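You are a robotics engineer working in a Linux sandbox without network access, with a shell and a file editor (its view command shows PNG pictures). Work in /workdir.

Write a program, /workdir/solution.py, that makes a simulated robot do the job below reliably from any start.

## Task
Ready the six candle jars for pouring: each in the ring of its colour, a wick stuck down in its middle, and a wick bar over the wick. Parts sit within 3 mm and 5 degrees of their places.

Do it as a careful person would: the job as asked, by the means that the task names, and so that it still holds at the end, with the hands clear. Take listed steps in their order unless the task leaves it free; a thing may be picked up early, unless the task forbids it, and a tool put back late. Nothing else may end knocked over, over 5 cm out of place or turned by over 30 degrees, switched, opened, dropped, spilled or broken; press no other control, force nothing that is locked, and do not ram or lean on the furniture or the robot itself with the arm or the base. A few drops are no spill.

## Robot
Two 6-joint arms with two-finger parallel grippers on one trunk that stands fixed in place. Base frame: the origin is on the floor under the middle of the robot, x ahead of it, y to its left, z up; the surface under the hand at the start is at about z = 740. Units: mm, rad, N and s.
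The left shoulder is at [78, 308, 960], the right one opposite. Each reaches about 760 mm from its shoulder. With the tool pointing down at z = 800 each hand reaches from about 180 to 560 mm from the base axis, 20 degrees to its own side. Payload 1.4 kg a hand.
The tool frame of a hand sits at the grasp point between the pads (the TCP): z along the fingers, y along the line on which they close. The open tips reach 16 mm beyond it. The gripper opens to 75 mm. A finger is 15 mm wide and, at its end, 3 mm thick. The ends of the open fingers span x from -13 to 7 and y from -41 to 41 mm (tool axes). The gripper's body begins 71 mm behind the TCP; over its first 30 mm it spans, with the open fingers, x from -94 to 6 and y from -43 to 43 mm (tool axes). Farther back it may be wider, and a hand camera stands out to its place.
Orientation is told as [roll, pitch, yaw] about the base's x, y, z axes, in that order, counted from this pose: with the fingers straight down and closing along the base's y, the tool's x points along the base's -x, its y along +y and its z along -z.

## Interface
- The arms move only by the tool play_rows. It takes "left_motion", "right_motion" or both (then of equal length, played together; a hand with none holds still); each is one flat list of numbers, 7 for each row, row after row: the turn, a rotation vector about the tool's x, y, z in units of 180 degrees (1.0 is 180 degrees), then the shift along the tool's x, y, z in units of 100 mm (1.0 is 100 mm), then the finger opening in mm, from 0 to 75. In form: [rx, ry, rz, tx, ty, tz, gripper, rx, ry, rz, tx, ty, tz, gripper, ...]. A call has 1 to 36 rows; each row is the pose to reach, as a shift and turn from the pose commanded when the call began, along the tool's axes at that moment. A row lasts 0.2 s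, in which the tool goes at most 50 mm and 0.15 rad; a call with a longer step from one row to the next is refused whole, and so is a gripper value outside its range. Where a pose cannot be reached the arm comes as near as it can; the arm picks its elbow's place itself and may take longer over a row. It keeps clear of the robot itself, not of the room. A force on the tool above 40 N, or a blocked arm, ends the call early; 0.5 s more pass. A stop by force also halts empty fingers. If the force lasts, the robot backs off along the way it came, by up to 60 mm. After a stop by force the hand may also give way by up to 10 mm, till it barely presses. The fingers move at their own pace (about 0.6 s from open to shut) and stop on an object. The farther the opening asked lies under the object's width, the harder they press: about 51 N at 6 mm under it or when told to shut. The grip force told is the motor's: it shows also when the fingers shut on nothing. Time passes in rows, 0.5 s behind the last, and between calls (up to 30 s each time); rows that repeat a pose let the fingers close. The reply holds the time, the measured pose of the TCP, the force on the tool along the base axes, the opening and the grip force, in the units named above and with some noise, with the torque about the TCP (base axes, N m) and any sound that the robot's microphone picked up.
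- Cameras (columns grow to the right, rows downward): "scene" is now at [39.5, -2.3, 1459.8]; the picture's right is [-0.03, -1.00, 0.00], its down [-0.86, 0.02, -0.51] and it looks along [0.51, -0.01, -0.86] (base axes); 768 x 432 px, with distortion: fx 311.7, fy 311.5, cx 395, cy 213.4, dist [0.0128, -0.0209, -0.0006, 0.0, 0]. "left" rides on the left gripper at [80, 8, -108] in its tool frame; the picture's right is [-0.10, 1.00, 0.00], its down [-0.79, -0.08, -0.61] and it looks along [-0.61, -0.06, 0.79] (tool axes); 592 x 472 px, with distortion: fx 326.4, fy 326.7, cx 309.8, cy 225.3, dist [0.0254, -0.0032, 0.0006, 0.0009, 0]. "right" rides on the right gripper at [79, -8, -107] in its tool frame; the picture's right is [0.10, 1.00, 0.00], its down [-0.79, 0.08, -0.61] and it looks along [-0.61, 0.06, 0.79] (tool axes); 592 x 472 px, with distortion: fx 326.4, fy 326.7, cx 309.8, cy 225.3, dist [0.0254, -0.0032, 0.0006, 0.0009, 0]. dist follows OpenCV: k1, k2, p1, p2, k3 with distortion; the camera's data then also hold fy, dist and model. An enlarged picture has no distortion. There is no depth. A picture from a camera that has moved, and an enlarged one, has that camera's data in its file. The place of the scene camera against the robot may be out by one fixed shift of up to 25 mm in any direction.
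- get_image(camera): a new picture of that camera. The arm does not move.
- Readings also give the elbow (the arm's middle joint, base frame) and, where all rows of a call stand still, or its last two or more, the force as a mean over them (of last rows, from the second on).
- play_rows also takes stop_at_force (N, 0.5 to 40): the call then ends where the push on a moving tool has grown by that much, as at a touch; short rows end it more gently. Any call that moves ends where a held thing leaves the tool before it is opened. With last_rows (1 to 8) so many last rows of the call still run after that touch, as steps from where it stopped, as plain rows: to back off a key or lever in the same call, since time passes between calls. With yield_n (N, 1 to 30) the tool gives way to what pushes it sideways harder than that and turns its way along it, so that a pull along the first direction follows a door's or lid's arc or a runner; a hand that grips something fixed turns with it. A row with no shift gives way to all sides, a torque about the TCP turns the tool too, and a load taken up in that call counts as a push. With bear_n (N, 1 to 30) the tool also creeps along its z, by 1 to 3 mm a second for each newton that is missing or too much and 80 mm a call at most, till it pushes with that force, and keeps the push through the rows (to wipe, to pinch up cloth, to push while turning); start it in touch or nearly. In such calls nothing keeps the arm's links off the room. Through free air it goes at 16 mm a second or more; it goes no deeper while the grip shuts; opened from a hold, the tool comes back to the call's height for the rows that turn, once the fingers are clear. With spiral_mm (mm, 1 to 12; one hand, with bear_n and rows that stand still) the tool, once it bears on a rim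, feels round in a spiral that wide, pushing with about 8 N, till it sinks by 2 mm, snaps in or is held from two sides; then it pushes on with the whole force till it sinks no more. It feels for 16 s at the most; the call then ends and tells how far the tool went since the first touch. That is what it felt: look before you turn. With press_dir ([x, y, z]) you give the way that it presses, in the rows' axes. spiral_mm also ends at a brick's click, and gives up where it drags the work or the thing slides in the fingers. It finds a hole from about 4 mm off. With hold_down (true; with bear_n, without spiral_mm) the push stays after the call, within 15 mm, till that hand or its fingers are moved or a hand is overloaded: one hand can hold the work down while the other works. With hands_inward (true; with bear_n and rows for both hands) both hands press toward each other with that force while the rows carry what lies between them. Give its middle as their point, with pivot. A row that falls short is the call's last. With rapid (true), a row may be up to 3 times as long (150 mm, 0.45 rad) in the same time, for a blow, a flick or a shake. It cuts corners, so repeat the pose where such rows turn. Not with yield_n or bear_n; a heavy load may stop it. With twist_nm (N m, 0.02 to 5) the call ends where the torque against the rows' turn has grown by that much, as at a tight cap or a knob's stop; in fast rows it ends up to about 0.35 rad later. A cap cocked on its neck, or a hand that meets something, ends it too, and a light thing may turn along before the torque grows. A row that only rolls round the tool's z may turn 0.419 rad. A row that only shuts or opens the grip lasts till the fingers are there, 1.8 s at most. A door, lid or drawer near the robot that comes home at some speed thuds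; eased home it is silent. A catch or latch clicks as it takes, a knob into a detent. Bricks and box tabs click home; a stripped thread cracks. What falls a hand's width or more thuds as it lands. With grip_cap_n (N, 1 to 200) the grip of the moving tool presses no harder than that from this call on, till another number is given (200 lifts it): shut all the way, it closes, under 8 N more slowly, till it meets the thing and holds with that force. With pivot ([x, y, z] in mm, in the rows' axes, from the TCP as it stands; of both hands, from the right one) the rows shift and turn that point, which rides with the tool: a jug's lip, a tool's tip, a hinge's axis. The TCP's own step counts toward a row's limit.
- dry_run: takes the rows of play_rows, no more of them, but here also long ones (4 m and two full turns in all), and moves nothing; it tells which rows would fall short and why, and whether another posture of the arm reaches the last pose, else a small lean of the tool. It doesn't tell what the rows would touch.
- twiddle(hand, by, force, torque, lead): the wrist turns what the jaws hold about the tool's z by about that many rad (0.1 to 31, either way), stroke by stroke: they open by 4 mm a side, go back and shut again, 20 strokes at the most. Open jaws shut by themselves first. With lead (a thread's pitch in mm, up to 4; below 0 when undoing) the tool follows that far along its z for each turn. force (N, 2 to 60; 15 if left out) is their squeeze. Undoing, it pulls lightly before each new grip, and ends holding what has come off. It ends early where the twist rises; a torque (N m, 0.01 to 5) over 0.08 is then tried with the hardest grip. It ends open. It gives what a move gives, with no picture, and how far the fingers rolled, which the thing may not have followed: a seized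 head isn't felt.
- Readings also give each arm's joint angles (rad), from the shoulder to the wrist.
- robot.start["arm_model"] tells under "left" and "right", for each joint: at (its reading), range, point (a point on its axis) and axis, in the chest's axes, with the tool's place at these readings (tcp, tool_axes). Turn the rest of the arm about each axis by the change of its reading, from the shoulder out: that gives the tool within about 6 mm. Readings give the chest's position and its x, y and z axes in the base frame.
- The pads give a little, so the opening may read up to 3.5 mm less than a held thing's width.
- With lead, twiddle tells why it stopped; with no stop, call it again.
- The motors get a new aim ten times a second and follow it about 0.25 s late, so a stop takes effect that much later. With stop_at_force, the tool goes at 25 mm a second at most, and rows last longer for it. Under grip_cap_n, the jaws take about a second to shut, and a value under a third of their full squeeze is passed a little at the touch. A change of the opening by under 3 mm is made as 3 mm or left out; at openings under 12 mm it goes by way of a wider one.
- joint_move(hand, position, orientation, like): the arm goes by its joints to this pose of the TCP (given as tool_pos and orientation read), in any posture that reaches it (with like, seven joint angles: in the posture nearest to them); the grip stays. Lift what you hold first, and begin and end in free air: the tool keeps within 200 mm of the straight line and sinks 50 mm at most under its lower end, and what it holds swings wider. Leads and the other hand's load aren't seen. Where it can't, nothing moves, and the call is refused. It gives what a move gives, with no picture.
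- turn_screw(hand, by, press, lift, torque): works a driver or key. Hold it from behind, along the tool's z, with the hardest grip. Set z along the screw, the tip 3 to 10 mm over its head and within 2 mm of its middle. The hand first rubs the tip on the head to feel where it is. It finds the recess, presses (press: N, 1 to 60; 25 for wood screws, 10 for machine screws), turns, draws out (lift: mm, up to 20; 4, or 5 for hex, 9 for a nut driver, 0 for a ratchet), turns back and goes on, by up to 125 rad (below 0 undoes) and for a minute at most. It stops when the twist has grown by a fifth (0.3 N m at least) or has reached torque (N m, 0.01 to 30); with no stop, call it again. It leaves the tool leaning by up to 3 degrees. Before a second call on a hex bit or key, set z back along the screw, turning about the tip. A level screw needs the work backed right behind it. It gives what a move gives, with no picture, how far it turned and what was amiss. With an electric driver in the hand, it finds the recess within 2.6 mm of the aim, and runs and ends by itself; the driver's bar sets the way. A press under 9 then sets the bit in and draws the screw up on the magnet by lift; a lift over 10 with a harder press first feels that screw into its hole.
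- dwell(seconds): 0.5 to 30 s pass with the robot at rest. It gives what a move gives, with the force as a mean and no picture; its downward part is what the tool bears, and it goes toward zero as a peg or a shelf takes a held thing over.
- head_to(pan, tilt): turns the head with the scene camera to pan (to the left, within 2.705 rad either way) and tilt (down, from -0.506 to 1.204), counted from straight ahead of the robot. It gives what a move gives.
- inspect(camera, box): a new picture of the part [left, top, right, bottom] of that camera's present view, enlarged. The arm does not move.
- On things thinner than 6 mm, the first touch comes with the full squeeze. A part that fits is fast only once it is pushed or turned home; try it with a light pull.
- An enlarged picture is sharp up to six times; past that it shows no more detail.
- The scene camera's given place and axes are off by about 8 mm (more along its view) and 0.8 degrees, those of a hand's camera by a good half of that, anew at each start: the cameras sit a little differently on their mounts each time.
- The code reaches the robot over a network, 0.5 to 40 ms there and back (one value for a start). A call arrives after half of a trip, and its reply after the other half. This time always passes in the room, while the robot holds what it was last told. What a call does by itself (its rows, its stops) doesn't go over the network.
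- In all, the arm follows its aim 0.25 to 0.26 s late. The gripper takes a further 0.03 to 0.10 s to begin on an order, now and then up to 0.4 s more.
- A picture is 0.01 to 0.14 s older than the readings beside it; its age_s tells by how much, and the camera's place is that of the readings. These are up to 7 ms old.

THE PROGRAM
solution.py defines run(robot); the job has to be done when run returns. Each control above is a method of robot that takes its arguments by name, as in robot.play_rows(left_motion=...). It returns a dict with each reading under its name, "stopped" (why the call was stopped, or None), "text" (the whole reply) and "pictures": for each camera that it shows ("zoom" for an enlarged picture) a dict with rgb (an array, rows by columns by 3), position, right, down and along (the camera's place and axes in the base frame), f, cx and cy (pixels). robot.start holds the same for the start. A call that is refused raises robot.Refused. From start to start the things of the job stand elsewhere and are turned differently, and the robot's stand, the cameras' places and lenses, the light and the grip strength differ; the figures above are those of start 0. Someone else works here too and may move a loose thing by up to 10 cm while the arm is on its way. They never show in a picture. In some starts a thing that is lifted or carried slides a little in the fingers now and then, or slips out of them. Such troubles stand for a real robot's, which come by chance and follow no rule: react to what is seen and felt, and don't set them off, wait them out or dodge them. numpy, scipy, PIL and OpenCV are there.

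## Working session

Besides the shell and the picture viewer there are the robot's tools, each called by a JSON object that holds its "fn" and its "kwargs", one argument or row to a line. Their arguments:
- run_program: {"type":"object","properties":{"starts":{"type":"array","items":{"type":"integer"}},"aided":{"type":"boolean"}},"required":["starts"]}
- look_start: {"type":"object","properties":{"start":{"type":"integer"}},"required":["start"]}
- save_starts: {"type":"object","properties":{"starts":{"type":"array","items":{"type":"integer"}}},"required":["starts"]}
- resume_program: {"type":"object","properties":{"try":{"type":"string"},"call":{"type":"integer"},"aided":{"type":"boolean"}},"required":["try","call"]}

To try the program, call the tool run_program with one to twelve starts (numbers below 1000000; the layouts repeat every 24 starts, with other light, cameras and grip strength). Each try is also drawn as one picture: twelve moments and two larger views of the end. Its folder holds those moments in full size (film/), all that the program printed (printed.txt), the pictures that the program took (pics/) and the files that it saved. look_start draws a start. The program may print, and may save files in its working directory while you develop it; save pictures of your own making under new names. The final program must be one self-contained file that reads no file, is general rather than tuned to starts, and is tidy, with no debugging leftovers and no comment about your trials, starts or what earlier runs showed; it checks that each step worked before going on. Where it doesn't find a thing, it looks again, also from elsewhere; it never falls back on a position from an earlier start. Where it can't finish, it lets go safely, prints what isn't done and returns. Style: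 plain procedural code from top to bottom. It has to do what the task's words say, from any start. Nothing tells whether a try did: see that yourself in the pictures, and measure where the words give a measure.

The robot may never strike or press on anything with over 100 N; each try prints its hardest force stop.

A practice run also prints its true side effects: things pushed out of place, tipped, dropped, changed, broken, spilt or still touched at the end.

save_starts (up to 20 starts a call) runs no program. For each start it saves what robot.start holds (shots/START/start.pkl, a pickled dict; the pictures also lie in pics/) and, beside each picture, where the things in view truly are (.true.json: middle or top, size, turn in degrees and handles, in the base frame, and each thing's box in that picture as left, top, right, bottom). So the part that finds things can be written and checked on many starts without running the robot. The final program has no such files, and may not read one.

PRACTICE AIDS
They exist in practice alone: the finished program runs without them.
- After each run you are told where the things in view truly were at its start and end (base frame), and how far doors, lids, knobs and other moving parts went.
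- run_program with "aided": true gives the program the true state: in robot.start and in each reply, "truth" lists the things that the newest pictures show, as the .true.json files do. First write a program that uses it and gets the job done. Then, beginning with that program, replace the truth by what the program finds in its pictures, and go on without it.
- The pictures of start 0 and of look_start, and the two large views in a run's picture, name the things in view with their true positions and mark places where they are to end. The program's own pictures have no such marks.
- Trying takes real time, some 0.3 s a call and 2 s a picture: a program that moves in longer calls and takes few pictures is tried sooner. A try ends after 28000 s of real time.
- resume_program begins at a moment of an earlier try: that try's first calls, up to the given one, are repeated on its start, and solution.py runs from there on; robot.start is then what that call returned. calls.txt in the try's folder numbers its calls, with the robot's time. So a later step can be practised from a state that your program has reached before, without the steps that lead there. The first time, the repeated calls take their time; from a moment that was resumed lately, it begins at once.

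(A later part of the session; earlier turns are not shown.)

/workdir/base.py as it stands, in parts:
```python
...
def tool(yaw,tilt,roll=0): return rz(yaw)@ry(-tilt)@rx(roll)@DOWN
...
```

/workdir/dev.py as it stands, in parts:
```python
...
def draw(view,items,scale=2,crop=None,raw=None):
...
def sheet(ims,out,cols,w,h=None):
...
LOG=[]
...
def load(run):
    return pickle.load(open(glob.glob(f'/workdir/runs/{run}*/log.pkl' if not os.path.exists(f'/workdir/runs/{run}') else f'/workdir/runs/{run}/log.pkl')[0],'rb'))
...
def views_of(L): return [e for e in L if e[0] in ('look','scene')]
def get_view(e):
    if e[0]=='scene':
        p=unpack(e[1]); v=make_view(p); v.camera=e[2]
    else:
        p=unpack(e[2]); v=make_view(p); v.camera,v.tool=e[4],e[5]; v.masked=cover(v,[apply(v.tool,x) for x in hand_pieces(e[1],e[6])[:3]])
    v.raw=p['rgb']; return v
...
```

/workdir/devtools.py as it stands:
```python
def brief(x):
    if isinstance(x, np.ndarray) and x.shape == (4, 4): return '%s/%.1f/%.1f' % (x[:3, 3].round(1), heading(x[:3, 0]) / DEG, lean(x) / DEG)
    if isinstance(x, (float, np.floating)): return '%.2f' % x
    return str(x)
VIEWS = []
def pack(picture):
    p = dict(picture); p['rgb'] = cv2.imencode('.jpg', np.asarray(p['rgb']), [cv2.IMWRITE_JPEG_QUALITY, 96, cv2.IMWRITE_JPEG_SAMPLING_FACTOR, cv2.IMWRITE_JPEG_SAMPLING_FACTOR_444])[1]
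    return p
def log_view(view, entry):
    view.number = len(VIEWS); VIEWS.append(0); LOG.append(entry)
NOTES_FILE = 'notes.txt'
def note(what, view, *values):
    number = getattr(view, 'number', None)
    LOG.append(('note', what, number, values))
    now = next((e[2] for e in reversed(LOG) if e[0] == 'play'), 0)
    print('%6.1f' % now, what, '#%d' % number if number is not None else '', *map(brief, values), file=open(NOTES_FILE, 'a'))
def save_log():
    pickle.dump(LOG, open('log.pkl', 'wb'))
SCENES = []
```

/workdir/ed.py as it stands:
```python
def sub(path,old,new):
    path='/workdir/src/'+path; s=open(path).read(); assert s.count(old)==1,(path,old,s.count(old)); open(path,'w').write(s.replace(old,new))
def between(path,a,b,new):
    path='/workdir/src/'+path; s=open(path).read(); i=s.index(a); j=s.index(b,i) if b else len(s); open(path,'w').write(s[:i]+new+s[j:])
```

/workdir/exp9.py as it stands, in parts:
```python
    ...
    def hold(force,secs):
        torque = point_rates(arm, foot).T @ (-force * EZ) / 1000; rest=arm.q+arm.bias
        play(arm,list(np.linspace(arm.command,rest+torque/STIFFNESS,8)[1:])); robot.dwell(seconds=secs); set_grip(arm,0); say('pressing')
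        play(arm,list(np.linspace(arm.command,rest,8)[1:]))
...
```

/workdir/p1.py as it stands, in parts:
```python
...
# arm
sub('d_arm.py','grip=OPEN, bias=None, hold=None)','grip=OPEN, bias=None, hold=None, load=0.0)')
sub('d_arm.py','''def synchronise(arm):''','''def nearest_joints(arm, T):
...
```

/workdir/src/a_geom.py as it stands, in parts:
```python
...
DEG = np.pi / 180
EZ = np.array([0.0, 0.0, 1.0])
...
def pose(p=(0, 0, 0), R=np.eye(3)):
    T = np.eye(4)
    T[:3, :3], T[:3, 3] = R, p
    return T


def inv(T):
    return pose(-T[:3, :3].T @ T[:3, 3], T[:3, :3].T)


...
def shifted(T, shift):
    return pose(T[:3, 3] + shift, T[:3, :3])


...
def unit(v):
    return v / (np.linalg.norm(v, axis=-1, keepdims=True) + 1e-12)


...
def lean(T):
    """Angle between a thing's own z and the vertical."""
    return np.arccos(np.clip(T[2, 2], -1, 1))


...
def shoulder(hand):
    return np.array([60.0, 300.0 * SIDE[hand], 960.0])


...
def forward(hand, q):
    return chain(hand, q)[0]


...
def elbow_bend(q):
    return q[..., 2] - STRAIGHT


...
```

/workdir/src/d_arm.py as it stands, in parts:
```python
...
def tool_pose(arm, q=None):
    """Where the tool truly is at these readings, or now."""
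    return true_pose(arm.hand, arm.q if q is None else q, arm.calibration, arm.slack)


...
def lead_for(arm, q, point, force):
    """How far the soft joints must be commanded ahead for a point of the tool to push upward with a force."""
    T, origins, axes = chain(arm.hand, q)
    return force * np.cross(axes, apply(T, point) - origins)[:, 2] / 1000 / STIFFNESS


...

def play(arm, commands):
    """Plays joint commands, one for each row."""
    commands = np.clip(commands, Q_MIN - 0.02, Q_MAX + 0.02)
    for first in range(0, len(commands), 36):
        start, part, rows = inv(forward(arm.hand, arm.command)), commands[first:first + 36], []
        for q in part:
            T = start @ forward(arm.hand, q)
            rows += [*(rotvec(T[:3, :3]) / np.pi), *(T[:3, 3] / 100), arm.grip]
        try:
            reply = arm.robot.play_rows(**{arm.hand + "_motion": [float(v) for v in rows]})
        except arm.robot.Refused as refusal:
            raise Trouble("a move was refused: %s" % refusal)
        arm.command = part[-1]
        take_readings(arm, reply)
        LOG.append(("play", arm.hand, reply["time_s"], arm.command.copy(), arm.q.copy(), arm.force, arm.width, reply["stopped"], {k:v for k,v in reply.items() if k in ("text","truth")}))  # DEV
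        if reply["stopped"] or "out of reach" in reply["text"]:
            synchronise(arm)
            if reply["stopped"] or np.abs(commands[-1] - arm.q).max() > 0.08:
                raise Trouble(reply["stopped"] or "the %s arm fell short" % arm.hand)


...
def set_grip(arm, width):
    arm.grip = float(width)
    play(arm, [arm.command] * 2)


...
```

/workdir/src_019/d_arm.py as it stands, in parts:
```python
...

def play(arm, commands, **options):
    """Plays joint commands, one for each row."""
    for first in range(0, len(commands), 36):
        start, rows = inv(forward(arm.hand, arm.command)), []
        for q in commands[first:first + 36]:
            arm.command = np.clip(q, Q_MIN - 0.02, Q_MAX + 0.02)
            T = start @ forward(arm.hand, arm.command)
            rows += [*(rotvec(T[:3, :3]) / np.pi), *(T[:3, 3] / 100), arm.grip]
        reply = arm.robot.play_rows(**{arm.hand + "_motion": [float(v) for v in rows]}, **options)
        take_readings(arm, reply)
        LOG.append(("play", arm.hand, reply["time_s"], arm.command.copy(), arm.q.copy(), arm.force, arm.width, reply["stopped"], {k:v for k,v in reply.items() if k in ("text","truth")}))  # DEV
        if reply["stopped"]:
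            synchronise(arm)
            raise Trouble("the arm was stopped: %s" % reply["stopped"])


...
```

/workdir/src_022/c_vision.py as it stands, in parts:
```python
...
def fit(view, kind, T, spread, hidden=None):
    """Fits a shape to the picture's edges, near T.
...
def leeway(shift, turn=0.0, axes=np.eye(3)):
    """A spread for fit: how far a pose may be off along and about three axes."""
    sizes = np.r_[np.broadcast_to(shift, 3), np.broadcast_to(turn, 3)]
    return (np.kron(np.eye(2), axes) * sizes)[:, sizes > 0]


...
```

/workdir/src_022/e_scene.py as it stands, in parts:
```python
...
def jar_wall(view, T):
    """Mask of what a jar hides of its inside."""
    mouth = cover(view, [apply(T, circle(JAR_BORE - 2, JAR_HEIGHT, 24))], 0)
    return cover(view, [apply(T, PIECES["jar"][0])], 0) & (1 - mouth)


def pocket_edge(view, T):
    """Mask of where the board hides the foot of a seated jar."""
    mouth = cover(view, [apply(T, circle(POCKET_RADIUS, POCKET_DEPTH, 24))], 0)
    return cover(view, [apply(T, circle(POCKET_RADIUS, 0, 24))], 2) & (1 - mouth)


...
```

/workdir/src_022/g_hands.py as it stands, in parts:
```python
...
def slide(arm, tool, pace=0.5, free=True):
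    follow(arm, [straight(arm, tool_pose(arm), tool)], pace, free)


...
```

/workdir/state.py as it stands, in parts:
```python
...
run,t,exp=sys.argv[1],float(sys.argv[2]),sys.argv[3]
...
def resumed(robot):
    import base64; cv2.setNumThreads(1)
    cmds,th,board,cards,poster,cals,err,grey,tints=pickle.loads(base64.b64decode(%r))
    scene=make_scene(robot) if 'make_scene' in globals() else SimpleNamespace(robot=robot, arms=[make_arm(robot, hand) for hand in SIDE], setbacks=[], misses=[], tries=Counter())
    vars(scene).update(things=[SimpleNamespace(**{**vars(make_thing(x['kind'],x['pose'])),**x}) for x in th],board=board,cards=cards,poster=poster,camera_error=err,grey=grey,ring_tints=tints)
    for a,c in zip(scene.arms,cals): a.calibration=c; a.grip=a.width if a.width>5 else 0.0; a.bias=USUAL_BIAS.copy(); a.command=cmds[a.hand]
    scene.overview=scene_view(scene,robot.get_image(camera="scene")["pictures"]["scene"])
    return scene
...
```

```bash
cd /workdir && python3 - <<'EOF'
from ed import *
sub('d_arm.py','''def play(arm, commands):
    """Plays joint commands, one for each row."""''','''def play(arm, commands, **options):
    """Plays joint commands, one for each row."""''')
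sub('d_arm.py','''arm.robot.play_rows(**{arm.hand + "_motion": [float(v) for v in rows]})''','''arm.robot.play_rows(**{arm.hand + "_motion": [float(v) for v in rows]}, **options)''')
EOF
cat > exp21.py <<'EOF'
def state(arm):
    tr=[e for e in LOG if e[0]=='play'][-1][8].get('truth') or []
    return [(t['name'][-4:],t['centre'],t['tilt']) for t in tr if np.linalg.norm(np.array(t['centre'][:2])-[475,90])<30 and 'wick' in t['name']]
def last():
    import re; tx=[e for e in LOG if e[0]=='play'][-1][8]['text']; return re.findall(r'right_grasp_force: (\S+)',tx),[l for l in tx.splitlines() if ':' not in l[:28]][:3]
def run(robot):
    scene=resumed(robot); arm=scene.arms[1]
    arm.hold=inv(tool_pose(arm))@pose(tool_pose(arm)[:3,3]-69*EZ); foot=arm.hold[:3,3]
    print('start',arm.width,arm.force,np.arccos(-tool_pose(arm)[2,2])/DEG)
    top=shifted(tool_pose(arm),10*EZ)
    for cap in (2,3,5,8):
        set_grip(arm,14); slide(arm,top,0.3)
        arm.grip=0.0; play(arm,[arm.command]*6,grip_cap_n=cap); print('cap',cap,'width',arm.width,arm.force,last())
        z0=tool_pose(arm)[:3,3]; base=arm.command.copy()
        for k in range(1,6):
            play(arm,list(np.linspace(arm.command,base+lead_for(arm,arm.q,foot,-2.5*k),4)[1:])+[base+lead_for(arm,arm.q,foot,-2.5*k)]*2)
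            print('  ',k*2.5,(tool_pose(arm)[:3,3]-z0).round(1),arm.force,arm.width,last()[0],state(arm))
            if tool_pose(arm)[2,3]<z0[2]-10: break
        arm.grip=14.0; play(arm,[arm.q+arm.bias]*2)
    save_log()
EOF
python3 state.py 022_start8 583.9 exp21.py
```

```text
1927 lines
```

{"fn": "resume_program", "kwargs": {
  "try": "022_start8",
  "call": 474,
  "aided": true
}}

```text
start 8: the program crashed; ended at 633 s after 34 calls; force stops 0; side effects: cd wick5 is still touched; picture: runs/046_start8/film.png
truly, at the start (base frame, mm): candle jar middle [350.0, 164.0, 770.0], turned 35.0 degrees; tabbed wick middle [366.0, -114.0, 789.0], turned -91.0 degrees; wick bar middle [626.0, -79.0, 747.0], turned 3.0 degrees; candle jar middle [731.0, 427.0, 770.0], turned 100.0 degrees; tabbed wick middle [364.0, -174.0, 789.0], turned -91.0 degrees; wick bar middle [539.0, -140.0, 747.0], turned -170.0 degrees; candle jar middle [448.0, 484.0, 770.0], turned -110.0 degrees; tabbed wick middle [363.0, -234.0, 789.0], turned -91.0 degrees; wick bar middle [515.0, -251.0, 747.0], turned -22.0 degrees; candle jar middle [675.0, 289.0, 770.0], turned 66.0 degrees; tabbed wick middle [426.0, -115.0, 789.0], turned -91.0 degrees; wick bar middle [652.0, -249.0, 747.0], turned -9.0 degrees; candle jar middle [315.0, 335.0, 770.0], turned -158.0 degrees; tabbed wick middle [424.0, -175.0, 789.0], turned -91.0 degrees; wick bar middle [548.0, -318.0, 747.0], turned 157.0 degrees; candle jar middle [615.0, 397.0, 770.0], turned 128.0 degrees
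truly, at the end (base frame, mm): candle jar middle [567.0, 90.0, 782.0], turned 37.0 degrees; tabbed wick middle [570.0, 178.0, 803.0], turned -53.0 degrees; candle jar middle [473.0, 89.0, 782.0], turned 78.0 degrees; tabbed wick middle [568.0, 89.0, 802.0], turned -44.0 degrees; wick bar middle [539.0, -140.0, 747.0], turned -170.0 degrees; candle jar middle [566.0, 182.0, 783.0], turned -147.0 degrees; tabbed wick middle [566.0, -1.0, 802.0], turned -73.0 degrees; candle jar middle [475.0, -3.0, 782.0], turned 17.0 degrees; tabbed wick middle [475.0, 181.0, 802.0], turned -59.0 degrees; candle jar middle [475.0, 182.0, 782.0], turned 180.0 degrees; candle jar middle [566.0, -2.0, 782.0], turned 74.0 degrees; tabbed wick middle [465.0, 84.0, 803.0], turned -62.0 degrees; wick bar middle [746.0, -289.0, 747.0], turned -139.0 degrees; wick plate middle [393.0, -175.0, 742.0], turned -91.0 degrees; leaflet middle [825.0, -2.0, 873.0], turned -91.0 degrees
ints allow a turn about the tool's z of: [1.92, -2.094]"])
   2.5 [-0.4  0.  -1.1] [4.9 4.5 1. ] 2.2 ['6.9'] [('wick', [473.0, 89.0, 802.0], 0)]
   5.0 [-3.2 -2.7 -2.6] [1.1 1.5 2.2] 2.6 ['5.8'] [('wick', [471.0, 88.0, 802.0], 3)]
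   7.5 [-8.1 -7.6 -6.4] [-1.5 -0.4  3.8] 2.6 ['5.9'] [('wick', [468.0, 85.0, 803.0], 8)]
   10.0 [-13.6 -12.9 -13.3] [-0.8 -0.7  5.4] 2.6 ['5.6'] [('wick', [464.0, 81.0, 803.0], 15)]
cap 5 width 2.2 [0.2 0.6 0.7] (['9.3'], ["right joints allow a turn about the tool's z of: [1.92, -2.094]"])
   2.5 [-3.  -2.5 -2. ] [-2.4 -2.7  0.8] 2.2 ['9.5'] [('wick', [470.0, 87.0, 802.0], 0)]
   5.0 [-2.6 -2.6 -3.5] [3.4 3.1 4.3] 2.6 ['6.3'] [('wick', [470.0, 87.0, 802.0], 0)]
   7.5 [-6.3 -5.8 -8.2] [2.5 2.3 4.4] 2.6 ['6.8'] [('wick', [468.0, 85.0, 802.0], 3)]
   10.0 [-11.3 -10.6 -14.6] [1.7 1.  6. ] 2.6 ['6.7'] [('wick', [465.0, 82.0, 803.0], 8)]
cap 8 width 0.7 [ 3.9  4.6 -0.3] (['16.2'], ["right joints allow a turn about the tool's z of: [1.92, -2.094]"])
   2.5 [-0.8 -0.1 -1. ] [ 0.9  1.5 -0.7] 0.7 ['16.9'] [('wick', [469.0, 88.0, 802.0], 1)]
   5.0 [-1.3 -0.7 -2.2] [4.7 3.4 3.7] 0.7 ['16.5'] [('wick', [469.0, 87.0, 802.0], 1)]
   7.5 [-1.8 -0.8 -3. ] [4.9 4.2 5.4] 0.7 ['16.2'] [('wick', [469.0, 87.0, 802.0], 1)]
   10.0 [-7.8 -6.9 -7.5] [-1.4 -0.1  7.8] 0.7 ['16.5'] [('wick', [465.0, 84.0, 802.0], 6)]
   12.5 [ -9.   -8.1 -10.6] [-3.  -3.3  7.8] 0.7 ['56.0'] [('wick', [465.0, 84.0, 803.0], 7)]
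Traceback (most recent call last):
  File "solution.py", line 603, in play
    reply = arm.robot.play_rows(**{arm.hand + "_motion": [float(v) for v in rows]}, **options)
Refused: row 1 steps farther than a row can; nothing moved

During handling of the above exception, another exception occurred:

Traceback (most recent call last):
  File "solution.py", line 1926, in run
    arm.grip=14.0; play(arm,[arm.q+arm.bias]*2)
                   ~~~~^^^^^^^^^^^^^^^^^^^^^^^^
  File "solution.py", line 605, in play
    raise Trouble("a move was refused: %s" % refusal)
<run_path>.Trouble: a move was refused: row 1 steps farther than a row can; nothing moved
```

```bash
cd /workdir && cat > t52.py <<'EOF'
from dev import *
rows=pickle.load(open('v/rows.pkl','rb')); D=[]
cache={}
for F,how,out,fl,tilt,q,pos,run,ring in rows:
    if run not in cache:
        L=load(run); S=[]; cur=None
        for e in L:
            if e[0]=='note' and e[1]=='stage':
                if e[3][0]=='down': cur=[]
                cur.append(e)
            if e[0]=='note' and e[1]=='tilted': S.append((e[3][0],cur))
        V=views_of(L); cache={run:({r:(c,V[c[0][2]][1]) for r,c in S})}
    st,hand=cache[run][ring]
    q0,q1=st[2][3][5],st[3][3][5]; dc=st[3][3][4]-st[2][3][4]
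    T0,T1=forward(hand,q0),forward(hand,q1); outw=unit((T0[:3,3]-shoulder(hand))*[1,1,0]); d=(T1-T0)[:3,3]
    D.append((tilt,F,how,out,(q1-q0)*1e3,dc*1e3,np.array([d@outw,d@np.cross(EZ,outw),d[2]]),pos[3]-pos[2],elbow_bend(q0)/DEG))
for x in sorted(D,key=lambda x:x[0]): print('t%2.0f b%2.0f %2d%s %5s'%(x[0],x[8],x[1],x[2],x[3]),'dq',' '.join('%5.1f'%v for v in x[4][:5]),'| dc',' '.join('%4.0f'%v for v in x[5][1:5]),'| read',' '.join('%4.1f'%v for v in x[6]),'| seen',' '.join('%5.2f'%v for v in x[7]))
EOF
python3 t52.py
```

```text
t 3 b68 14A stuck dq   2.2   8.3   1.3  -1.3  -0.7 | dc   72   42   13   -4 | read -1.1  0.8 -3.7 | seen -0.13  0.09 -0.24
t 4 b46 14A     ? dq  -1.0   4.6   4.0  -5.7   1.6 | dc   77   40  -21    8 | read -0.3 -0.2 -3.1 | seen  0.15  0.09 -0.26
t 4 b52 11C stuck dq   0.3   0.0   7.3  -6.8  -0.3 | dc   58   31  -30   -1 | read -0.5  0.1 -1.8 | seen -0.05 -0.21 -0.09
t 4 b58  8C stuck dq   0.4   1.4   1.2  -2.5  -1.8 | dc   40   21  -23   -5 | read  0.1 -0.1 -0.9 | seen  0.11  0.34  0.01
t13 b60 14A  FREE dq  -0.7   4.4   0.1   3.9  -0.3 | dc   79   37   17   -1 | read -1.6 -0.5 -2.0 | seen -0.92 -0.08  0.19
t13 b47 11A stuck dq  -0.3   4.7  15.6  -4.7   3.9 | dc   95   59   83   -2 | read -3.8  0.5 -6.7 | seen -0.71 -0.11 -0.33
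t13 b54  8C stuck dq  -0.5   3.3   1.1  -1.1  -0.2 | dc   46   25   25   -4 | read -0.4 -0.3 -1.8 | seen  0.29 -0.14 -0.02
t14 b51  5C stuck dq   0.9   1.6   3.2  -2.6   1.6 | dc   31   15   31   -1 | read -0.5  0.7 -1.6 | seen  0.05 -0.02 -0.27
t14 b59  8C stuck dq   1.3   1.6   3.5  -0.3  -0.3 | dc   65   34    8    1 | read -1.2  0.5 -1.6 | seen -0.14  0.72 -0.09
t14 b63 14C stuck dq   0.1   4.5   2.6  -0.2   3.1 | dc   77   46   30   20 | read -1.3  0.5 -2.7 | seen -0.19 -0.01  0.06
t14 b53 11C stuck dq   0.5   5.9   0.8   2.3  -0.5 | dc   78   44   29   -1 | read -1.5  0.2 -3.0 | seen -0.45 -0.29 -0.02
t14 b61  8C     ? dq   0.5   3.1   0.1   0.6  -2.5 | dc   47   20   14   -8 | read -0.6 -0.3 -1.4 | seen -0.01 -0.61  0.00
t14 b69 14A stuck dq   0.7   2.9  -0.5   2.1  -2.5 | dc   71   43   -2   -7 | read -0.7 -0.1 -1.1 | seen  0.08 -0.30  0.01
t14 b66 11A  FREE dq  -0.1   3.6   0.5   0.8   1.0 | dc   57   35   12    4 | read -0.8  0.1 -1.7 | seen -0.20 -0.40 -0.36
t23 b58 11C stuck dq   0.4   3.4   2.0  -0.2  -3.9 | dc   66   40   58  -10 | read -1.0 -0.5 -2.3 | seen -0.10  0.03  0.16
t23 b62 14A  FREE dq   0.4   1.8   7.4  -2.6  -3.8 | dc   84   51   72  -10 | read -1.9 -0.5 -2.9 | seen -0.48  0.35 -0.36
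t24 b41  8C stuck dq  -1.2   4.3   2.1   2.0  -0.1 | dc   66   39   69    2 | read -1.6 -0.7 -3.1 | seen -0.57  0.08 -0.11
t24 b49 14A     ? dq  -0.4   4.0   5.0   3.5   2.9 | dc   90   53   88    1 | read -2.7  0.3 -3.8 | seen -1.33 -0.09 -0.23
t24 b48 11A  FREE dq   1.2   7.5   2.7  12.5  -1.6 | dc  101   55  111   -9 | read -4.6  0.4 -5.6 | seen -1.88 -0.22 -0.32
t24 b56 11C stuck dq  -0.6   3.5   1.6   1.3  -2.2 | dc   67   42   58   -9 | read -1.3 -0.7 -2.3 | seen  0.00 -0.27  0.32
t24 b44  5C stuck dq   0.5  -2.9  10.8  -6.2   2.1 | dc   43   25   42    8 | read -1.2  0.6 -1.5 | seen -0.52  0.03  0.16
t24 b52  5C stuck dq  -0.4   1.7   0.8   0.9   0.5 | dc   33   14   30    0 | read -0.7 -0.1 -1.2 | seen -0.27  0.07 -0.10
t24 b49  5A stuck dq  -1.1   1.0   1.7   0.2   1.7 | dc   30   26   22    1 | read -0.6 -0.3 -1.0 | seen -0.22 -0.24 -0.09
t24 b42  5A  FREE dq  -0.9   5.4  -6.1   7.9  -0.3 | dc   41   21   33    1 | read -0.9 -0.6 -1.4 | seen -0.08 -0.53 -0.35
t25 b63 14C stuck dq  -1.2   7.1   0.4   7.3   0.2 | dc   87   51  103   -7 | read -2.7 -0.6 -4.1 | seen -0.79 -0.26  0.28
t25 b51  8A stuck dq  -1.3   3.1  -1.6   4.8  -0.4 | dc   50   28   37   -3 | read -1.1 -0.8 -1.3 | seen  0.09 -0.53  0.17
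t31 b55  5C stuck dq  -1.3   1.1   3.9  -2.1  -0.1 | dc   34   21   51   -4 | read -0.8 -0.8 -1.7 | seen -0.23  0.06 -0.29
t32 b49 14A stuck dq   1.4   3.1   3.3   9.7  -0.2 | dc   94   63  117    0 | read -3.6  0.7 -3.5 | seen -0.67  0.11  0.24
t32 b40  8C     ? dq   0.7   5.5  -2.6   6.0  -0.4 | dc   57   27   87   -3 | read -1.3  0.3 -2.8 | seen -0.34 -0.12 -0.28
t32 b53  8C     ? dq   0.1   7.5   2.2   4.0   7.0 | dc   69   41  130   -4 | read -2.2  1.3 -5.5 | seen  0.02 -0.20  0.41
t32 b50  5A stuck dq   0.6   0.6   3.5   1.2  -1.4 | dc   43   25   57   -4 | read -1.3  0.0 -1.6 | seen -0.26 -0.24 -0.20
t32 b59 11C stuck dq   1.9   3.7   1.4   5.4  -4.0 | dc   71   44   92   -9 | read -2.1  0.3 -2.9 | seen -0.53 -0.08 -0.39
t32 b54 14C  FREE dq   0.4   6.5   5.1   7.3  -0.5 | dc   97   59  149   -8 | read -3.8  0.1 -6.0 | seen -0.88 -0.12 -0.52
t32 b49 11C  FREE dq   1.4   1.7   6.1   3.2  -0.6 | dc   74   46  100    2 | read -2.6  0.5 -3.2 | seen -1.09 -0.16 -0.47
t32 b59  5C  FREE dq   1.6   2.8  -0.9   7.7  -2.1 | dc   51   26   66    2 | read -1.8  0.5 -1.8 | seen -0.90  0.29 -0.47
t32 b54  8C     ? dq   0.9   2.2   2.6   1.3  -0.0 | dc   55   36   75   -2 | read -1.3  0.5 -2.2 | seen -0.42  0.07  0.49
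t32 b63  5A stuck dq  -0.2   2.0   1.2   1.8  -0.0 | dc   31   19   43    2 | read -1.0 -0.0 -1.6 | seen -0.38 -0.10 -0.55
t32 b43  5A     ? dq   0.6   1.0   4.8  -1.3  -1.8 | dc   42   40   43   -7 | read -1.2 -0.0 -2.1 | seen -0.31  0.04  0.21
t32 b51 11A  FREE dq   1.8   3.6   4.6   6.3   5.5 | dc   75   55  102   11 | read -3.1  2.1 -4.2 | seen  0.99  0.74  0.04
t32 b55 14A  FREE dq   2.1   5.7  -0.2   7.9  -1.6 | dc   92   57  122   -3 | read -2.5  0.9 -3.7 | seen  0.23 -0.18 -0.06
t33 b60  8C stuck dq   0.7   3.7   5.6  -2.6   0.2 | dc   67   41  103    7 | read -1.5  0.5 -3.6 | seen -0.12  0.02  0.21
t33 b58 11A stuck dq  -0.3   3.1   4.5  -0.9   1.9 | dc   71   48  101    9 | read -1.5  0.2 -3.1 | seen  0.25 -0.58  0.07
t39 b72  8A  FREE dq  -0.1   8.9  -6.3  19.0  -7.1 | dc   66   42  131   -7 | read -3.0 -1.4 -5.0 | seen -1.64 -0.10 -0.97
t39 b46  8A  FREE dq   0.4   4.9  -1.6  10.8   1.1 | dc   70   39  124   -1 | read -2.5  0.4 -3.6 | seen -0.79 -0.70 -0.82
t39 b105  5A stuck dq  -0.1   1.1   1.5   2.5  -0.0 | dc   33   26   75   -3 | read -1.2 -0.0 -1.2 | seen -0.25 -0.23 -0.02
t40 b79 11A stuck dq   1.0   4.4  -0.9   6.7  -2.0 | dc   68   46  123   -3 | read -1.7  0.3 -2.7 | seen -0.02  0.09 -0.08
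t40 b101 14A stuck dq   0.7   4.5  -1.1  15.4   4.5 | dc   75   54  160   10 | read -3.5  1.1 -3.4 | seen -0.99  0.55 -0.05
t40 b54  5C     ? dq   0.4   1.9   1.3   1.3  -1.9 | dc   34   23   58   -5 | read -0.9 -0.1 -1.7 | seen -0.10  0.15 -0.03
```

```bash
cd /workdir && cat > t53.py <<'EOF'
from dev import *
out=[]; n=0
for run in sorted(sum([glob.glob('runs/%s*'%a) for a in sys.argv[1:]],[]),key=lambda s:int(s.split('start')[1])):
    if not os.path.exists(run+'/log.pkl'): continue
    L=load(os.path.basename(run)); V=views_of(L)
    for k,e in enumerate(L):
        if e[0]=='note' and e[1]=='CHECK' and e[3][0]=='jar':
            s=next(g for g in L[k::-1] if g[0]=='note' and g[1]=='seat')
            v=V[s[2]]; tr=[t for t in v[7] or [] if 'jar' in t['name']]
            if not tr: continue
            t=min(tr,key=lambda t:np.linalg.norm(np.array(t['centre'])-s[3][2][:3,3]))
            n+=1
            if t['tilt']==0 and n%3: continue
            view=get_view(v); G=s[3][1]; hid=pocket_edge(view,G); r=[]
            for turn in (0.5,1.5):
                seen=fit(view,'jar',G,leeway((2,2,2),(turn*DEG,turn*DEG,0)),hid); r+=[lean(seen.pose)/DEG,(seen.pose-G)[2,3],seen.support]
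            out.append((t['tilt'],r,(seen.pose[:2,2]/DEG).round(1),(seen.pose-G)[:2,3].round(1),run[5:],s[2],np.arccos(-view.tool[2,2])/DEG))
for o in out:
    if o[0]: print(o[0],np.round(o[1],2),*o[2:6],'%.0f'%o[6])
a=np.array([o[1] for o in out if o[0]==0]); print(len(a),a.mean(0),a.std(0),a.max(0),np.sort(a[:,3])[-6:])
EOF
python3 t53.py 045 041
```

```text
2 [1.71 1.21 0.86 2.08 1.24 0.87] [1.8 1. ] [-1.2 -0.3] 045_start1 98 4
2 [0.54 1.26 0.73 2.05 1.04 0.84] [1.8 1.1] [-1.  -0.4] 041_start1 93 4
2 [1.91 1.01 0.81 2.38 1.01 0.81] [-2.3 -0.7] [1.2 0.6] 041_start7 46 33
3 [0.32 0.27 0.53 2.45 1.07 0.79] [-2.4  0.3] [ 1.3 -0.4] 041_start7 68 30
2 [1.55 0.59 0.82 2.08 0.94 0.87] [ 1.8 -1.1] [-1.2  0.8] 045_start10 98 13
2 [1.39 0.55 0.86 2.1  0.94 0.9 ] [ 1.7 -1.2] [-1.3  0.7] 045_start10 118 16
2 [ 1.22 -0.08  0.72  2.21  0.45  0.83] [2. 1.] [-1.2 -0.6] 045_start10 143 4
2 [ 0.81 -0.62  0.72  2.21  0.75  0.84] [2.2 0.5] [-1.4 -0.3] 045_start12 65 24
2 [1.79 0.97 0.88 2.31 0.89 0.9 ] [-2.3  0. ] [1.1 0.2] 041_start13 56 24
2 [1.1  0.04 0.78 2.23 0.52 0.87] [2.2 0.5] [-1.3 -0.4] 041_start17 111 5
2 [0.96 0.77 0.69 2.46 0.83 0.8 ] [ 1.9 -1.6] [-1.2  1.4] 045_start19 123 46
2 [1.04 0.44 0.79 1.93 0.91 0.91] [ 1.8 -0.8] [-1.   0.4] 045_start22 103 3
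2 [ 0.59 -0.11  0.74  1.85  0.64  0.86] [ 1.8 -0.6] [-0.9  0.3] 045_start22 132 4
2 [1.67 1.02 0.9  2.02 1.05 0.88] [ 2.  -0.3] [-1.2  0.4] 045_start23 99 4
3 [1.31 1.65 0.75 1.95 1.42 0.82] [-1.7  1. ] [ 0.8 -0.1] 045_start23 117 7
2 [1.58 0.96 0.86 1.88 0.96 0.84] [-1.8  0.5] [ 0.8 -0.5] 045_start23 145 2
52 [ 0.11 -0.05  0.85  0.15 -0.1   0.85] [0.05 0.32 0.05 0.16 0.38 0.05] [0.26 1.76 0.93 0.95 1.78 0.93] [0.2  0.22 0.3  0.31 0.88 0.95]
```

```bash
cd /workdir && cat > t54.py <<'EOF'
from dev import *
rows=pickle.load(open('v/rows.pkl','rb')); D=[]
fix={('start0',0):'stuck',('start2',2):'stuck',('start11',0):'stuck',('start17',5):'stuck',('start22',2):'stuck',('start10',3):'perch',('start12',2):'perch',('start19',5):'perch',('start23',3):'perch',('start1',3):'perch',('start22',3):'perch+'}
cache={}; ims=[]
for F,how,out,fl,tilt,q,pos,run,ring in rows:
    out=fix.get((run[4:],ring),out)
    if run not in cache:
        L=load(run); S=[]; cur=None
        for k,e in enumerate(L):
            if e[0]=='note' and e[1]=='stage':
                if e[3][0]=='down': cur=[]; T=next(g[3][2] for g in L[k::-1] if g[0]=='note' and g[1]=='seat' and g[3][0]=='jar')
                cur.append(e)
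            if e[0]=='note' and e[1]=='tilted': S.append((e[3][0],cur,T))
        V=views_of(L); cache={run:({r:(c,T) for r,c,T in S})}
    st,T=cache[run][ring]; r=[]
    for i in (1,2,3):
        v=get_view(V[st[i][2]]); y=v.tool[:3,1]; x=unit(np.cross(y,EZ))
        J=fit(v,'jar',T,leeway((2,2,2),(1.5*DEG,1.5*DEG,0)),pocket_edge(v,T)).pose
        W=pose(v.tool[:3,3]-60*EZ); W0=pose(v.tool[:3,3]-80*EZ)
        spread=np.c_[np.r_[y,0,0,0],np.r_[np.cross(x,-60*EZ)*DEG,x*DEG]]
        seen=fit(v,'wick',W0,spread,jar_wall(v,J)); r+=[seen.pose[:3,2]@y/DEG]
        if i==2: extra=(-y[2]/DEG,J[:3,2]@y/DEG,J[:3,2]@x/DEG,seen.count,seen.support); ims.append((draw(v,[('wick',seen.pose,jar_wall(v,J))],2,60,raw=v.raw)[::-1,::-1],'%d'%tilt))
    D.append((out,F,how,tilt,r,extra,pos[3]-pos[2],run[4:],ring))
for x in sorted(D,key=lambda x:(x[0],x[2],x[1])): print('%6s %2d%s t%2.0f'%x[:4],'ylean free/grip/load',' '.join('%5.2f'%v for v in x[4]),'| tool %5.2f jar %5.2f %5.2f n%d s%.2f |'%x[5],' '.join('%5.2f'%v for v in x[6]),*x[7:])
sheet(ims[:8],'v/a.png',4,370,370)
EOF
python3 t54.py
```

```text
  FREE  5A t24 ylean free/grip/load -0.44 -0.40 -0.63 | tool  0.37 jar -0.28  0.03 n22 s0.91 | -0.08 -0.53 -0.35 start23 2
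  FREE  8A t39 ylean free/grip/load  0.13  0.01 -0.43 | tool  0.14 jar -0.18 -0.05 n16 s0.62 | -1.64 -0.10 -0.97 start1 0
  FREE  8A t39 ylean free/grip/load -0.19 -0.06 -0.09 | tool -0.18 jar  0.16  0.00 n14 s0.64 | -0.79 -0.70 -0.82 start10 0
  FREE 11A t14 ylean free/grip/load -0.35  0.08 -0.02 | tool  0.35 jar -0.41 -0.26 n29 s0.83 | -0.20 -0.40 -0.36 start5 3
  FREE 11A t24 ylean free/grip/load -0.35 -0.13 -0.38 | tool  0.19 jar -0.17  0.18 n22 s1.00 | -1.88 -0.22 -0.32 start19 2
  FREE 14A t23 ylean free/grip/load -0.05 -0.32 -0.52 | tool  0.52 jar -0.53 -0.07 n18 s0.61 | -0.48  0.35 -0.36 start0 3
  FREE 14A t32 ylean free/grip/load -0.17 -0.23 -0.42 | tool  0.14 jar -0.20  0.03 n18 s0.78 |  0.23 -0.18 -0.06 start17 0
  FREE 14A t13 ylean free/grip/load -0.14  0.00 -0.04 | tool  0.08 jar -0.20 -0.09 n24 s0.62 | -0.92 -0.08  0.19 start23 5
  FREE  5C t32 ylean free/grip/load -0.95 -0.70 -0.67 | tool  0.69 jar -0.65  0.03 n14 s0.79 | -0.90  0.29 -0.47 start3 2
  FREE 14C t32 ylean free/grip/load  0.15 -0.03 -0.21 | tool -0.19 jar  0.21 -0.12 n20 s0.90 | -0.88 -0.12 -0.52 start5 2
 perch 11A t32 ylean free/grip/load -0.60 -0.00  0.11 | tool  0.04 jar -0.23  2.30 n15 s0.67 |  0.99  0.74  0.04 start1 3
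 perch 14A t24 ylean free/grip/load  0.38 -0.33 -0.38 | tool  0.76 jar -2.79  0.76 n20 s0.70 | -1.33 -0.09 -0.23 start10 3
 perch 14A t 4 ylean free/grip/load -2.39  0.02  0.06 | tool  0.20 jar -2.20  0.68 n45 s0.76 |  0.15  0.09 -0.26 start19 5
 perch  8C t32 ylean free/grip/load  0.05 -0.17 -0.07 | tool -0.21 jar  0.31 -0.04 n20 s0.95 | -0.34 -0.12 -0.28 start12 2
 perch 11C t32 ylean free/grip/load -2.03 -0.82 -1.01 | tool  0.76 jar -2.52  1.20 n18 s0.44 | -1.09 -0.16 -0.47 start23 3
perch+ 14A t40 ylean free/grip/load -0.58 -1.05 -0.86 | tool  0.95 jar -1.01  0.13 n16 s0.69 | -0.99  0.55 -0.05 start22 3
 stuck  5A t32 ylean free/grip/load -0.07 -0.22 -0.24 | tool -0.12 jar  0.19 -0.20 n13 s0.85 | -0.31  0.04  0.21 start0 0
 stuck  5A t24 ylean free/grip/load -0.17 -0.06  0.04 | tool  0.05 jar -0.12  0.25 n18 s0.67 | -0.22 -0.24 -0.09 start5 0
 stuck  5A t39 ylean free/grip/load  0.17  0.36  0.30 | tool -0.34 jar  0.32  0.09 n16 s0.44 | -0.25 -0.23 -0.02 start12 3
 stuck  5A t32 ylean free/grip/load -0.11  0.01 -0.05 | tool -0.06 jar -0.06 -0.08 n18 s0.61 | -0.26 -0.24 -0.20 start17 3
 stuck  5A t32 ylean free/grip/load -0.08 -0.22 -0.38 | tool  0.20 jar -0.35 -0.08 n20 s0.65 | -0.38 -0.10 -0.55 start22 0
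 stuck  8A t25 ylean free/grip/load -0.04  0.35  0.09 | tool  0.10 jar -0.10  0.24 n24 s0.46 |  0.09 -0.53  0.17 start2 0
 stuck 11A t33 ylean free/grip/load  0.10  0.27  0.35 | tool -0.21 jar  0.17 -0.10 n21 s0.57 |  0.25 -0.58  0.07 start3 0
 stuck 11A t13 ylean free/grip/load -0.28 -0.05  0.12 | tool  0.31 jar -0.30  0.15 n22 s0.73 | -0.71 -0.11 -0.33 start11 2
 stuck 11A t40 ylean free/grip/load -0.37 -0.27 -0.23 | tool  0.23 jar -0.27  0.08 n16 s0.50 | -0.02  0.09 -0.08 start12 0
 stuck 14A t14 ylean free/grip/load  0.34  0.68  0.53 | tool -0.37 jar  0.36 -0.29 n28 s0.61 |  0.08 -0.30  0.01 start2 3
 stuck 14A t32 ylean free/grip/load  0.02 -0.16 -0.25 | tool  0.10 jar -0.11  0.10 n13 s0.69 | -0.67  0.11  0.24 start3 3
 stuck 14A t 3 ylean free/grip/load  0.06  0.52  0.24 | tool -0.12 jar  0.13  0.10 n37 s0.46 | -0.13  0.09 -0.24 start11 5
 stuck  5C t24 ylean free/grip/load -0.42 -0.33 -0.36 | tool  0.21 jar -0.13  0.10 n20 s0.80 | -0.52  0.03  0.16 start1 2
 stuck  5C t40 ylean free/grip/load  0.06  0.26  0.21 | tool -0.26 jar  0.31  0.04 n14 s0.79 | -0.10  0.15 -0.03 start2 2
 stuck  5C t24 ylean free/grip/load -0.31 -0.31 -0.44 | tool  0.18 jar -0.03  0.16 n22 s0.91 | -0.27  0.07 -0.10 start10 2
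 stuck  5C t14 ylean free/grip/load -0.22 -0.04 -0.14 | tool -0.03 jar  0.01 -0.28 n26 s0.88 |  0.05 -0.02 -0.27 start11 3
 stuck  5C t31 ylean free/grip/load -0.04  0.28  0.18 | tool -0.23 jar  0.31  0.07 n18 s0.67 | -0.23  0.06 -0.29 start19 3
 stuck  8C t 4 ylean free/grip/load -0.32  0.05  0.14 | tool  0.38 jar -0.34 -0.19 n34 s0.62 |  0.11  0.34  0.01 start0 5
 stuck  8C t14 ylean free/grip/load -0.09 -0.16 -0.09 | tool -0.19 jar  0.09 -0.36 n26 s0.81 | -0.14  0.72 -0.09 start3 5
 stuck  8C t13 ylean free/grip/load -0.69 -0.38 -0.57 | tool  0.37 jar -0.32  0.06 n29 s0.76 |  0.29 -0.14 -0.02 start5 5
 stuck  8C t32 ylean free/grip/load -0.08  0.02  0.46 | tool -0.04 jar  0.01 -0.22 n18 s0.61 |  0.02 -0.20  0.41 start11 0
 stuck  8C t14 ylean free/grip/load -0.45 -0.08 -0.38 | tool  0.21 jar -0.34 -0.22 n22 s0.77 | -0.01 -0.61  0.00 start17 5
 stuck  8C t24 ylean free/grip/load -0.10  0.23  0.21 | tool  0.10 jar -0.17  0.05 n22 s0.77 | -0.57  0.08 -0.11 start19 0
 stuck  8C t32 ylean free/grip/load  0.07 -0.20 -0.11 | tool -0.03 jar  0.19  0.00 n16 s0.88 | -0.42  0.07  0.49 start22 2
 stuck  8C t33 ylean free/grip/load -0.39 -0.39  0.05 | tool  0.20 jar -0.33 -0.08 n18 s0.89 | -0.12  0.02  0.21 start23 0
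 stuck 11C t24 ylean free/grip/load -0.34 -0.27 -0.44 | tool  0.21 jar -0.03  0.04 n18 s0.72 |  0.00 -0.27  0.32 start0 2
 stuck 11C t23 ylean free/grip/load -0.24 -0.45 -0.69 | tool -0.18 jar  0.27 -0.07 n20 s0.90 | -0.10  0.03  0.16 start2 5
 stuck 11C t 4 ylean free/grip/load -0.01  0.44  0.34 | tool  0.04 jar  0.03  0.02 n40 s0.57 | -0.05 -0.21 -0.09 start10 5
 stuck 11C t32 ylean free/grip/load -0.26 -0.13 -0.35 | tool  0.12 jar -0.07  0.05 n18 s0.83 | -0.53 -0.08 -0.39 start17 2
 stuck 11C t14 ylean free/grip/load -0.55 -0.54 -0.79 | tool  0.40 jar -0.43  0.09 n24 s0.75 | -0.45 -0.29 -0.02 start22 5
 stuck 14C t14 ylean free/grip/load -0.27 -0.21 -0.22 | tool  0.10 jar -0.09 -0.04 n24 s0.83 | -0.19 -0.01  0.06 start1 5
 stuck 14C t25 ylean free/grip/load -0.55 -0.59 -0.90 | tool  0.40 jar -0.27 -0.11 n22 s0.95 | -0.79 -0.26  0.28 start12 5
```

View /workdir/v/a.png

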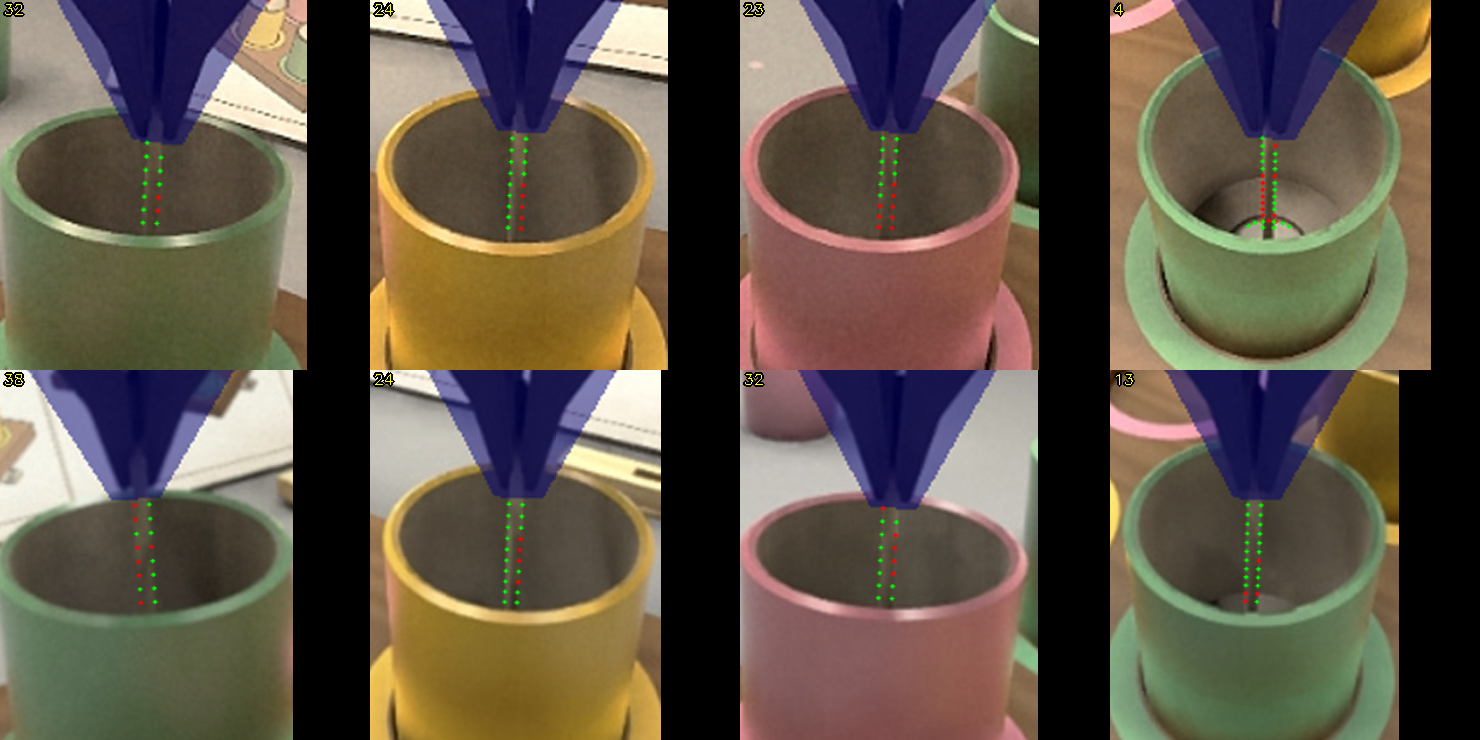

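```bash
cd /workdir && cp -r src src_046 && grep -n "trim(\|aim(\|by_tip\|measure(\|see_seated(\|GRIP_HEIGHT\|stances(" src/*.py | cut -c1-170
```

```text
src/b_shapes.py:134:def plan_distances(columns, points):
src/b_shapes.py:146:    near = plan_distances(columns, centre[None])[:, 0] < spread + enough
src/b_shapes.py:153:    return min(enough, np.sqrt(np.min(plan_distances(columns, points) ** 2 + above ** 2)))
src/d_arm.py:161:def trim(arm, point, goal, gauge, joints=(1, 3, 4), tries=8, free=True):
src/d_arm.py:183:def aim(arm, point, goal, tolerance, free=True):
src/d_arm.py:186:    return trim(arm, point, goal, np.c_[np.eye(2), -arc[:2] / arc[2]] / tolerance, (3, 4), free=free)
src/e_scene.py:39:    tops = np.where(plan_distances(floors(scene), places) == 0, np.array(floors(scene))[:, -1:], TABLE)
src/e_scene.py:124:            places = places[(shade[:, 1] - shade[:, 0] > 0.06) & (plan_distances(floors(scene)[:1], places)[0] > 50)]
src/e_scene.py:153:        places = places[plan_distances(scene.poster, places)[0] > 0]
src/e_scene.py:178:def by_tip(view, T, hidden):
src/e_scene.py:251:def see_seated(scene, view, kind, ring, T, leeways=SEAT_LEEWAY):
src/e_scene.py:267:        return by_tip(view, seen.pose, hidden)
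src/e_scene.py:282:    seen = see_seated(scene, view, "jar", ring, shifted(jar, 2 * goal_shift(scene, kind, ring)))
src/e_scene.py:295:def measure(scene, view, kind, ring, leeways=SEAT_LEEWAY):
src/e_scene.py:298:    seen = None if goal is None else see_seated(scene, view, kind, ring, goal, leeways)
src/e_scene.py:313:            seen = measure(scene, view, thing.kind, ring)
src/e_scene.py:365:            seen = measure(scene, view, kind, ring, STRAY_LEEWAY)
src/f_plan.py:6:GRIP_HEIGHT = {"jar": 42.0, "wick": 70.0, "bar": 19.5}
src/f_plan.py:89:def stances(scene, arm, kind, T, purpose, columns):
src/f_plan.py:97:            tool = part @ pose([-offset, 0, GRIP_HEIGHT[kind]], tool_axes(0, tilt))
src/f_plan.py:110:def all_stances(scene, kind, T, purpose, without):
src/f_plan.py:114:    return {hold: stance for arm in scene.arms for hold, stance in stances(scene, arm, kind, T, purpose, columns).items()}
src/f_plan.py:120:    return all_stances(scene, thing.kind, thing.pose, "place" if on_wick else "pick", thing)
src/f_plan.py:140:    gaps = plan_distances(obstacles(scene, thing), places).min(0)
src/f_plan.py:151:    return [all_stances(scene, thing.kind, spot, "pick", thing) for spot in free_spots(scene, thing)]
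src/f_plan.py:163:def drag_stances(scene, thing):
src/f_plan.py:183:    for stance in [*all_stances(scene, "bar", thing.pose, "turn", thing).values(), *drag_stances(scene, thing)]:
src/f_plan.py:184:        then = least_cost(all_stances(scene, "bar", stance.part, "pick", thing))
src/f_plan.py:193:              and plan_distances(columns_of(thing.kind, thing.pose), centre).min() < SEAT_ROOM[kind]]
src/f_plan.py:207:    places = all_stances(scene, kind, seat(scene, kind, ring), "place", there)
src/g_hands.py:52:        seen = see_seated(scene, view, thing.kind, thing.ring, thing.pose)
src/g_hands.py:72:    aim(arm, TCP, stance.tool[:3, 3], 1.0)
src/g_hands.py:162:    miss = aim(arm, foot, goal, tolerance)
src/g_hands.py:231:    goal, wick = goal_for(scene, view, "bar", ring), measure(scene, view, "wick", ring)
src/g_hands.py:252:    seen = measure(scene, view, thing.kind, thing.ring) or measure(scene, view, thing.kind, thing.ring, STRAY_LEEWAY)
src/h_job.py:64:    stance = cheapest(all_stances(scene, top.kind, top.pose, "place", top).values())
```

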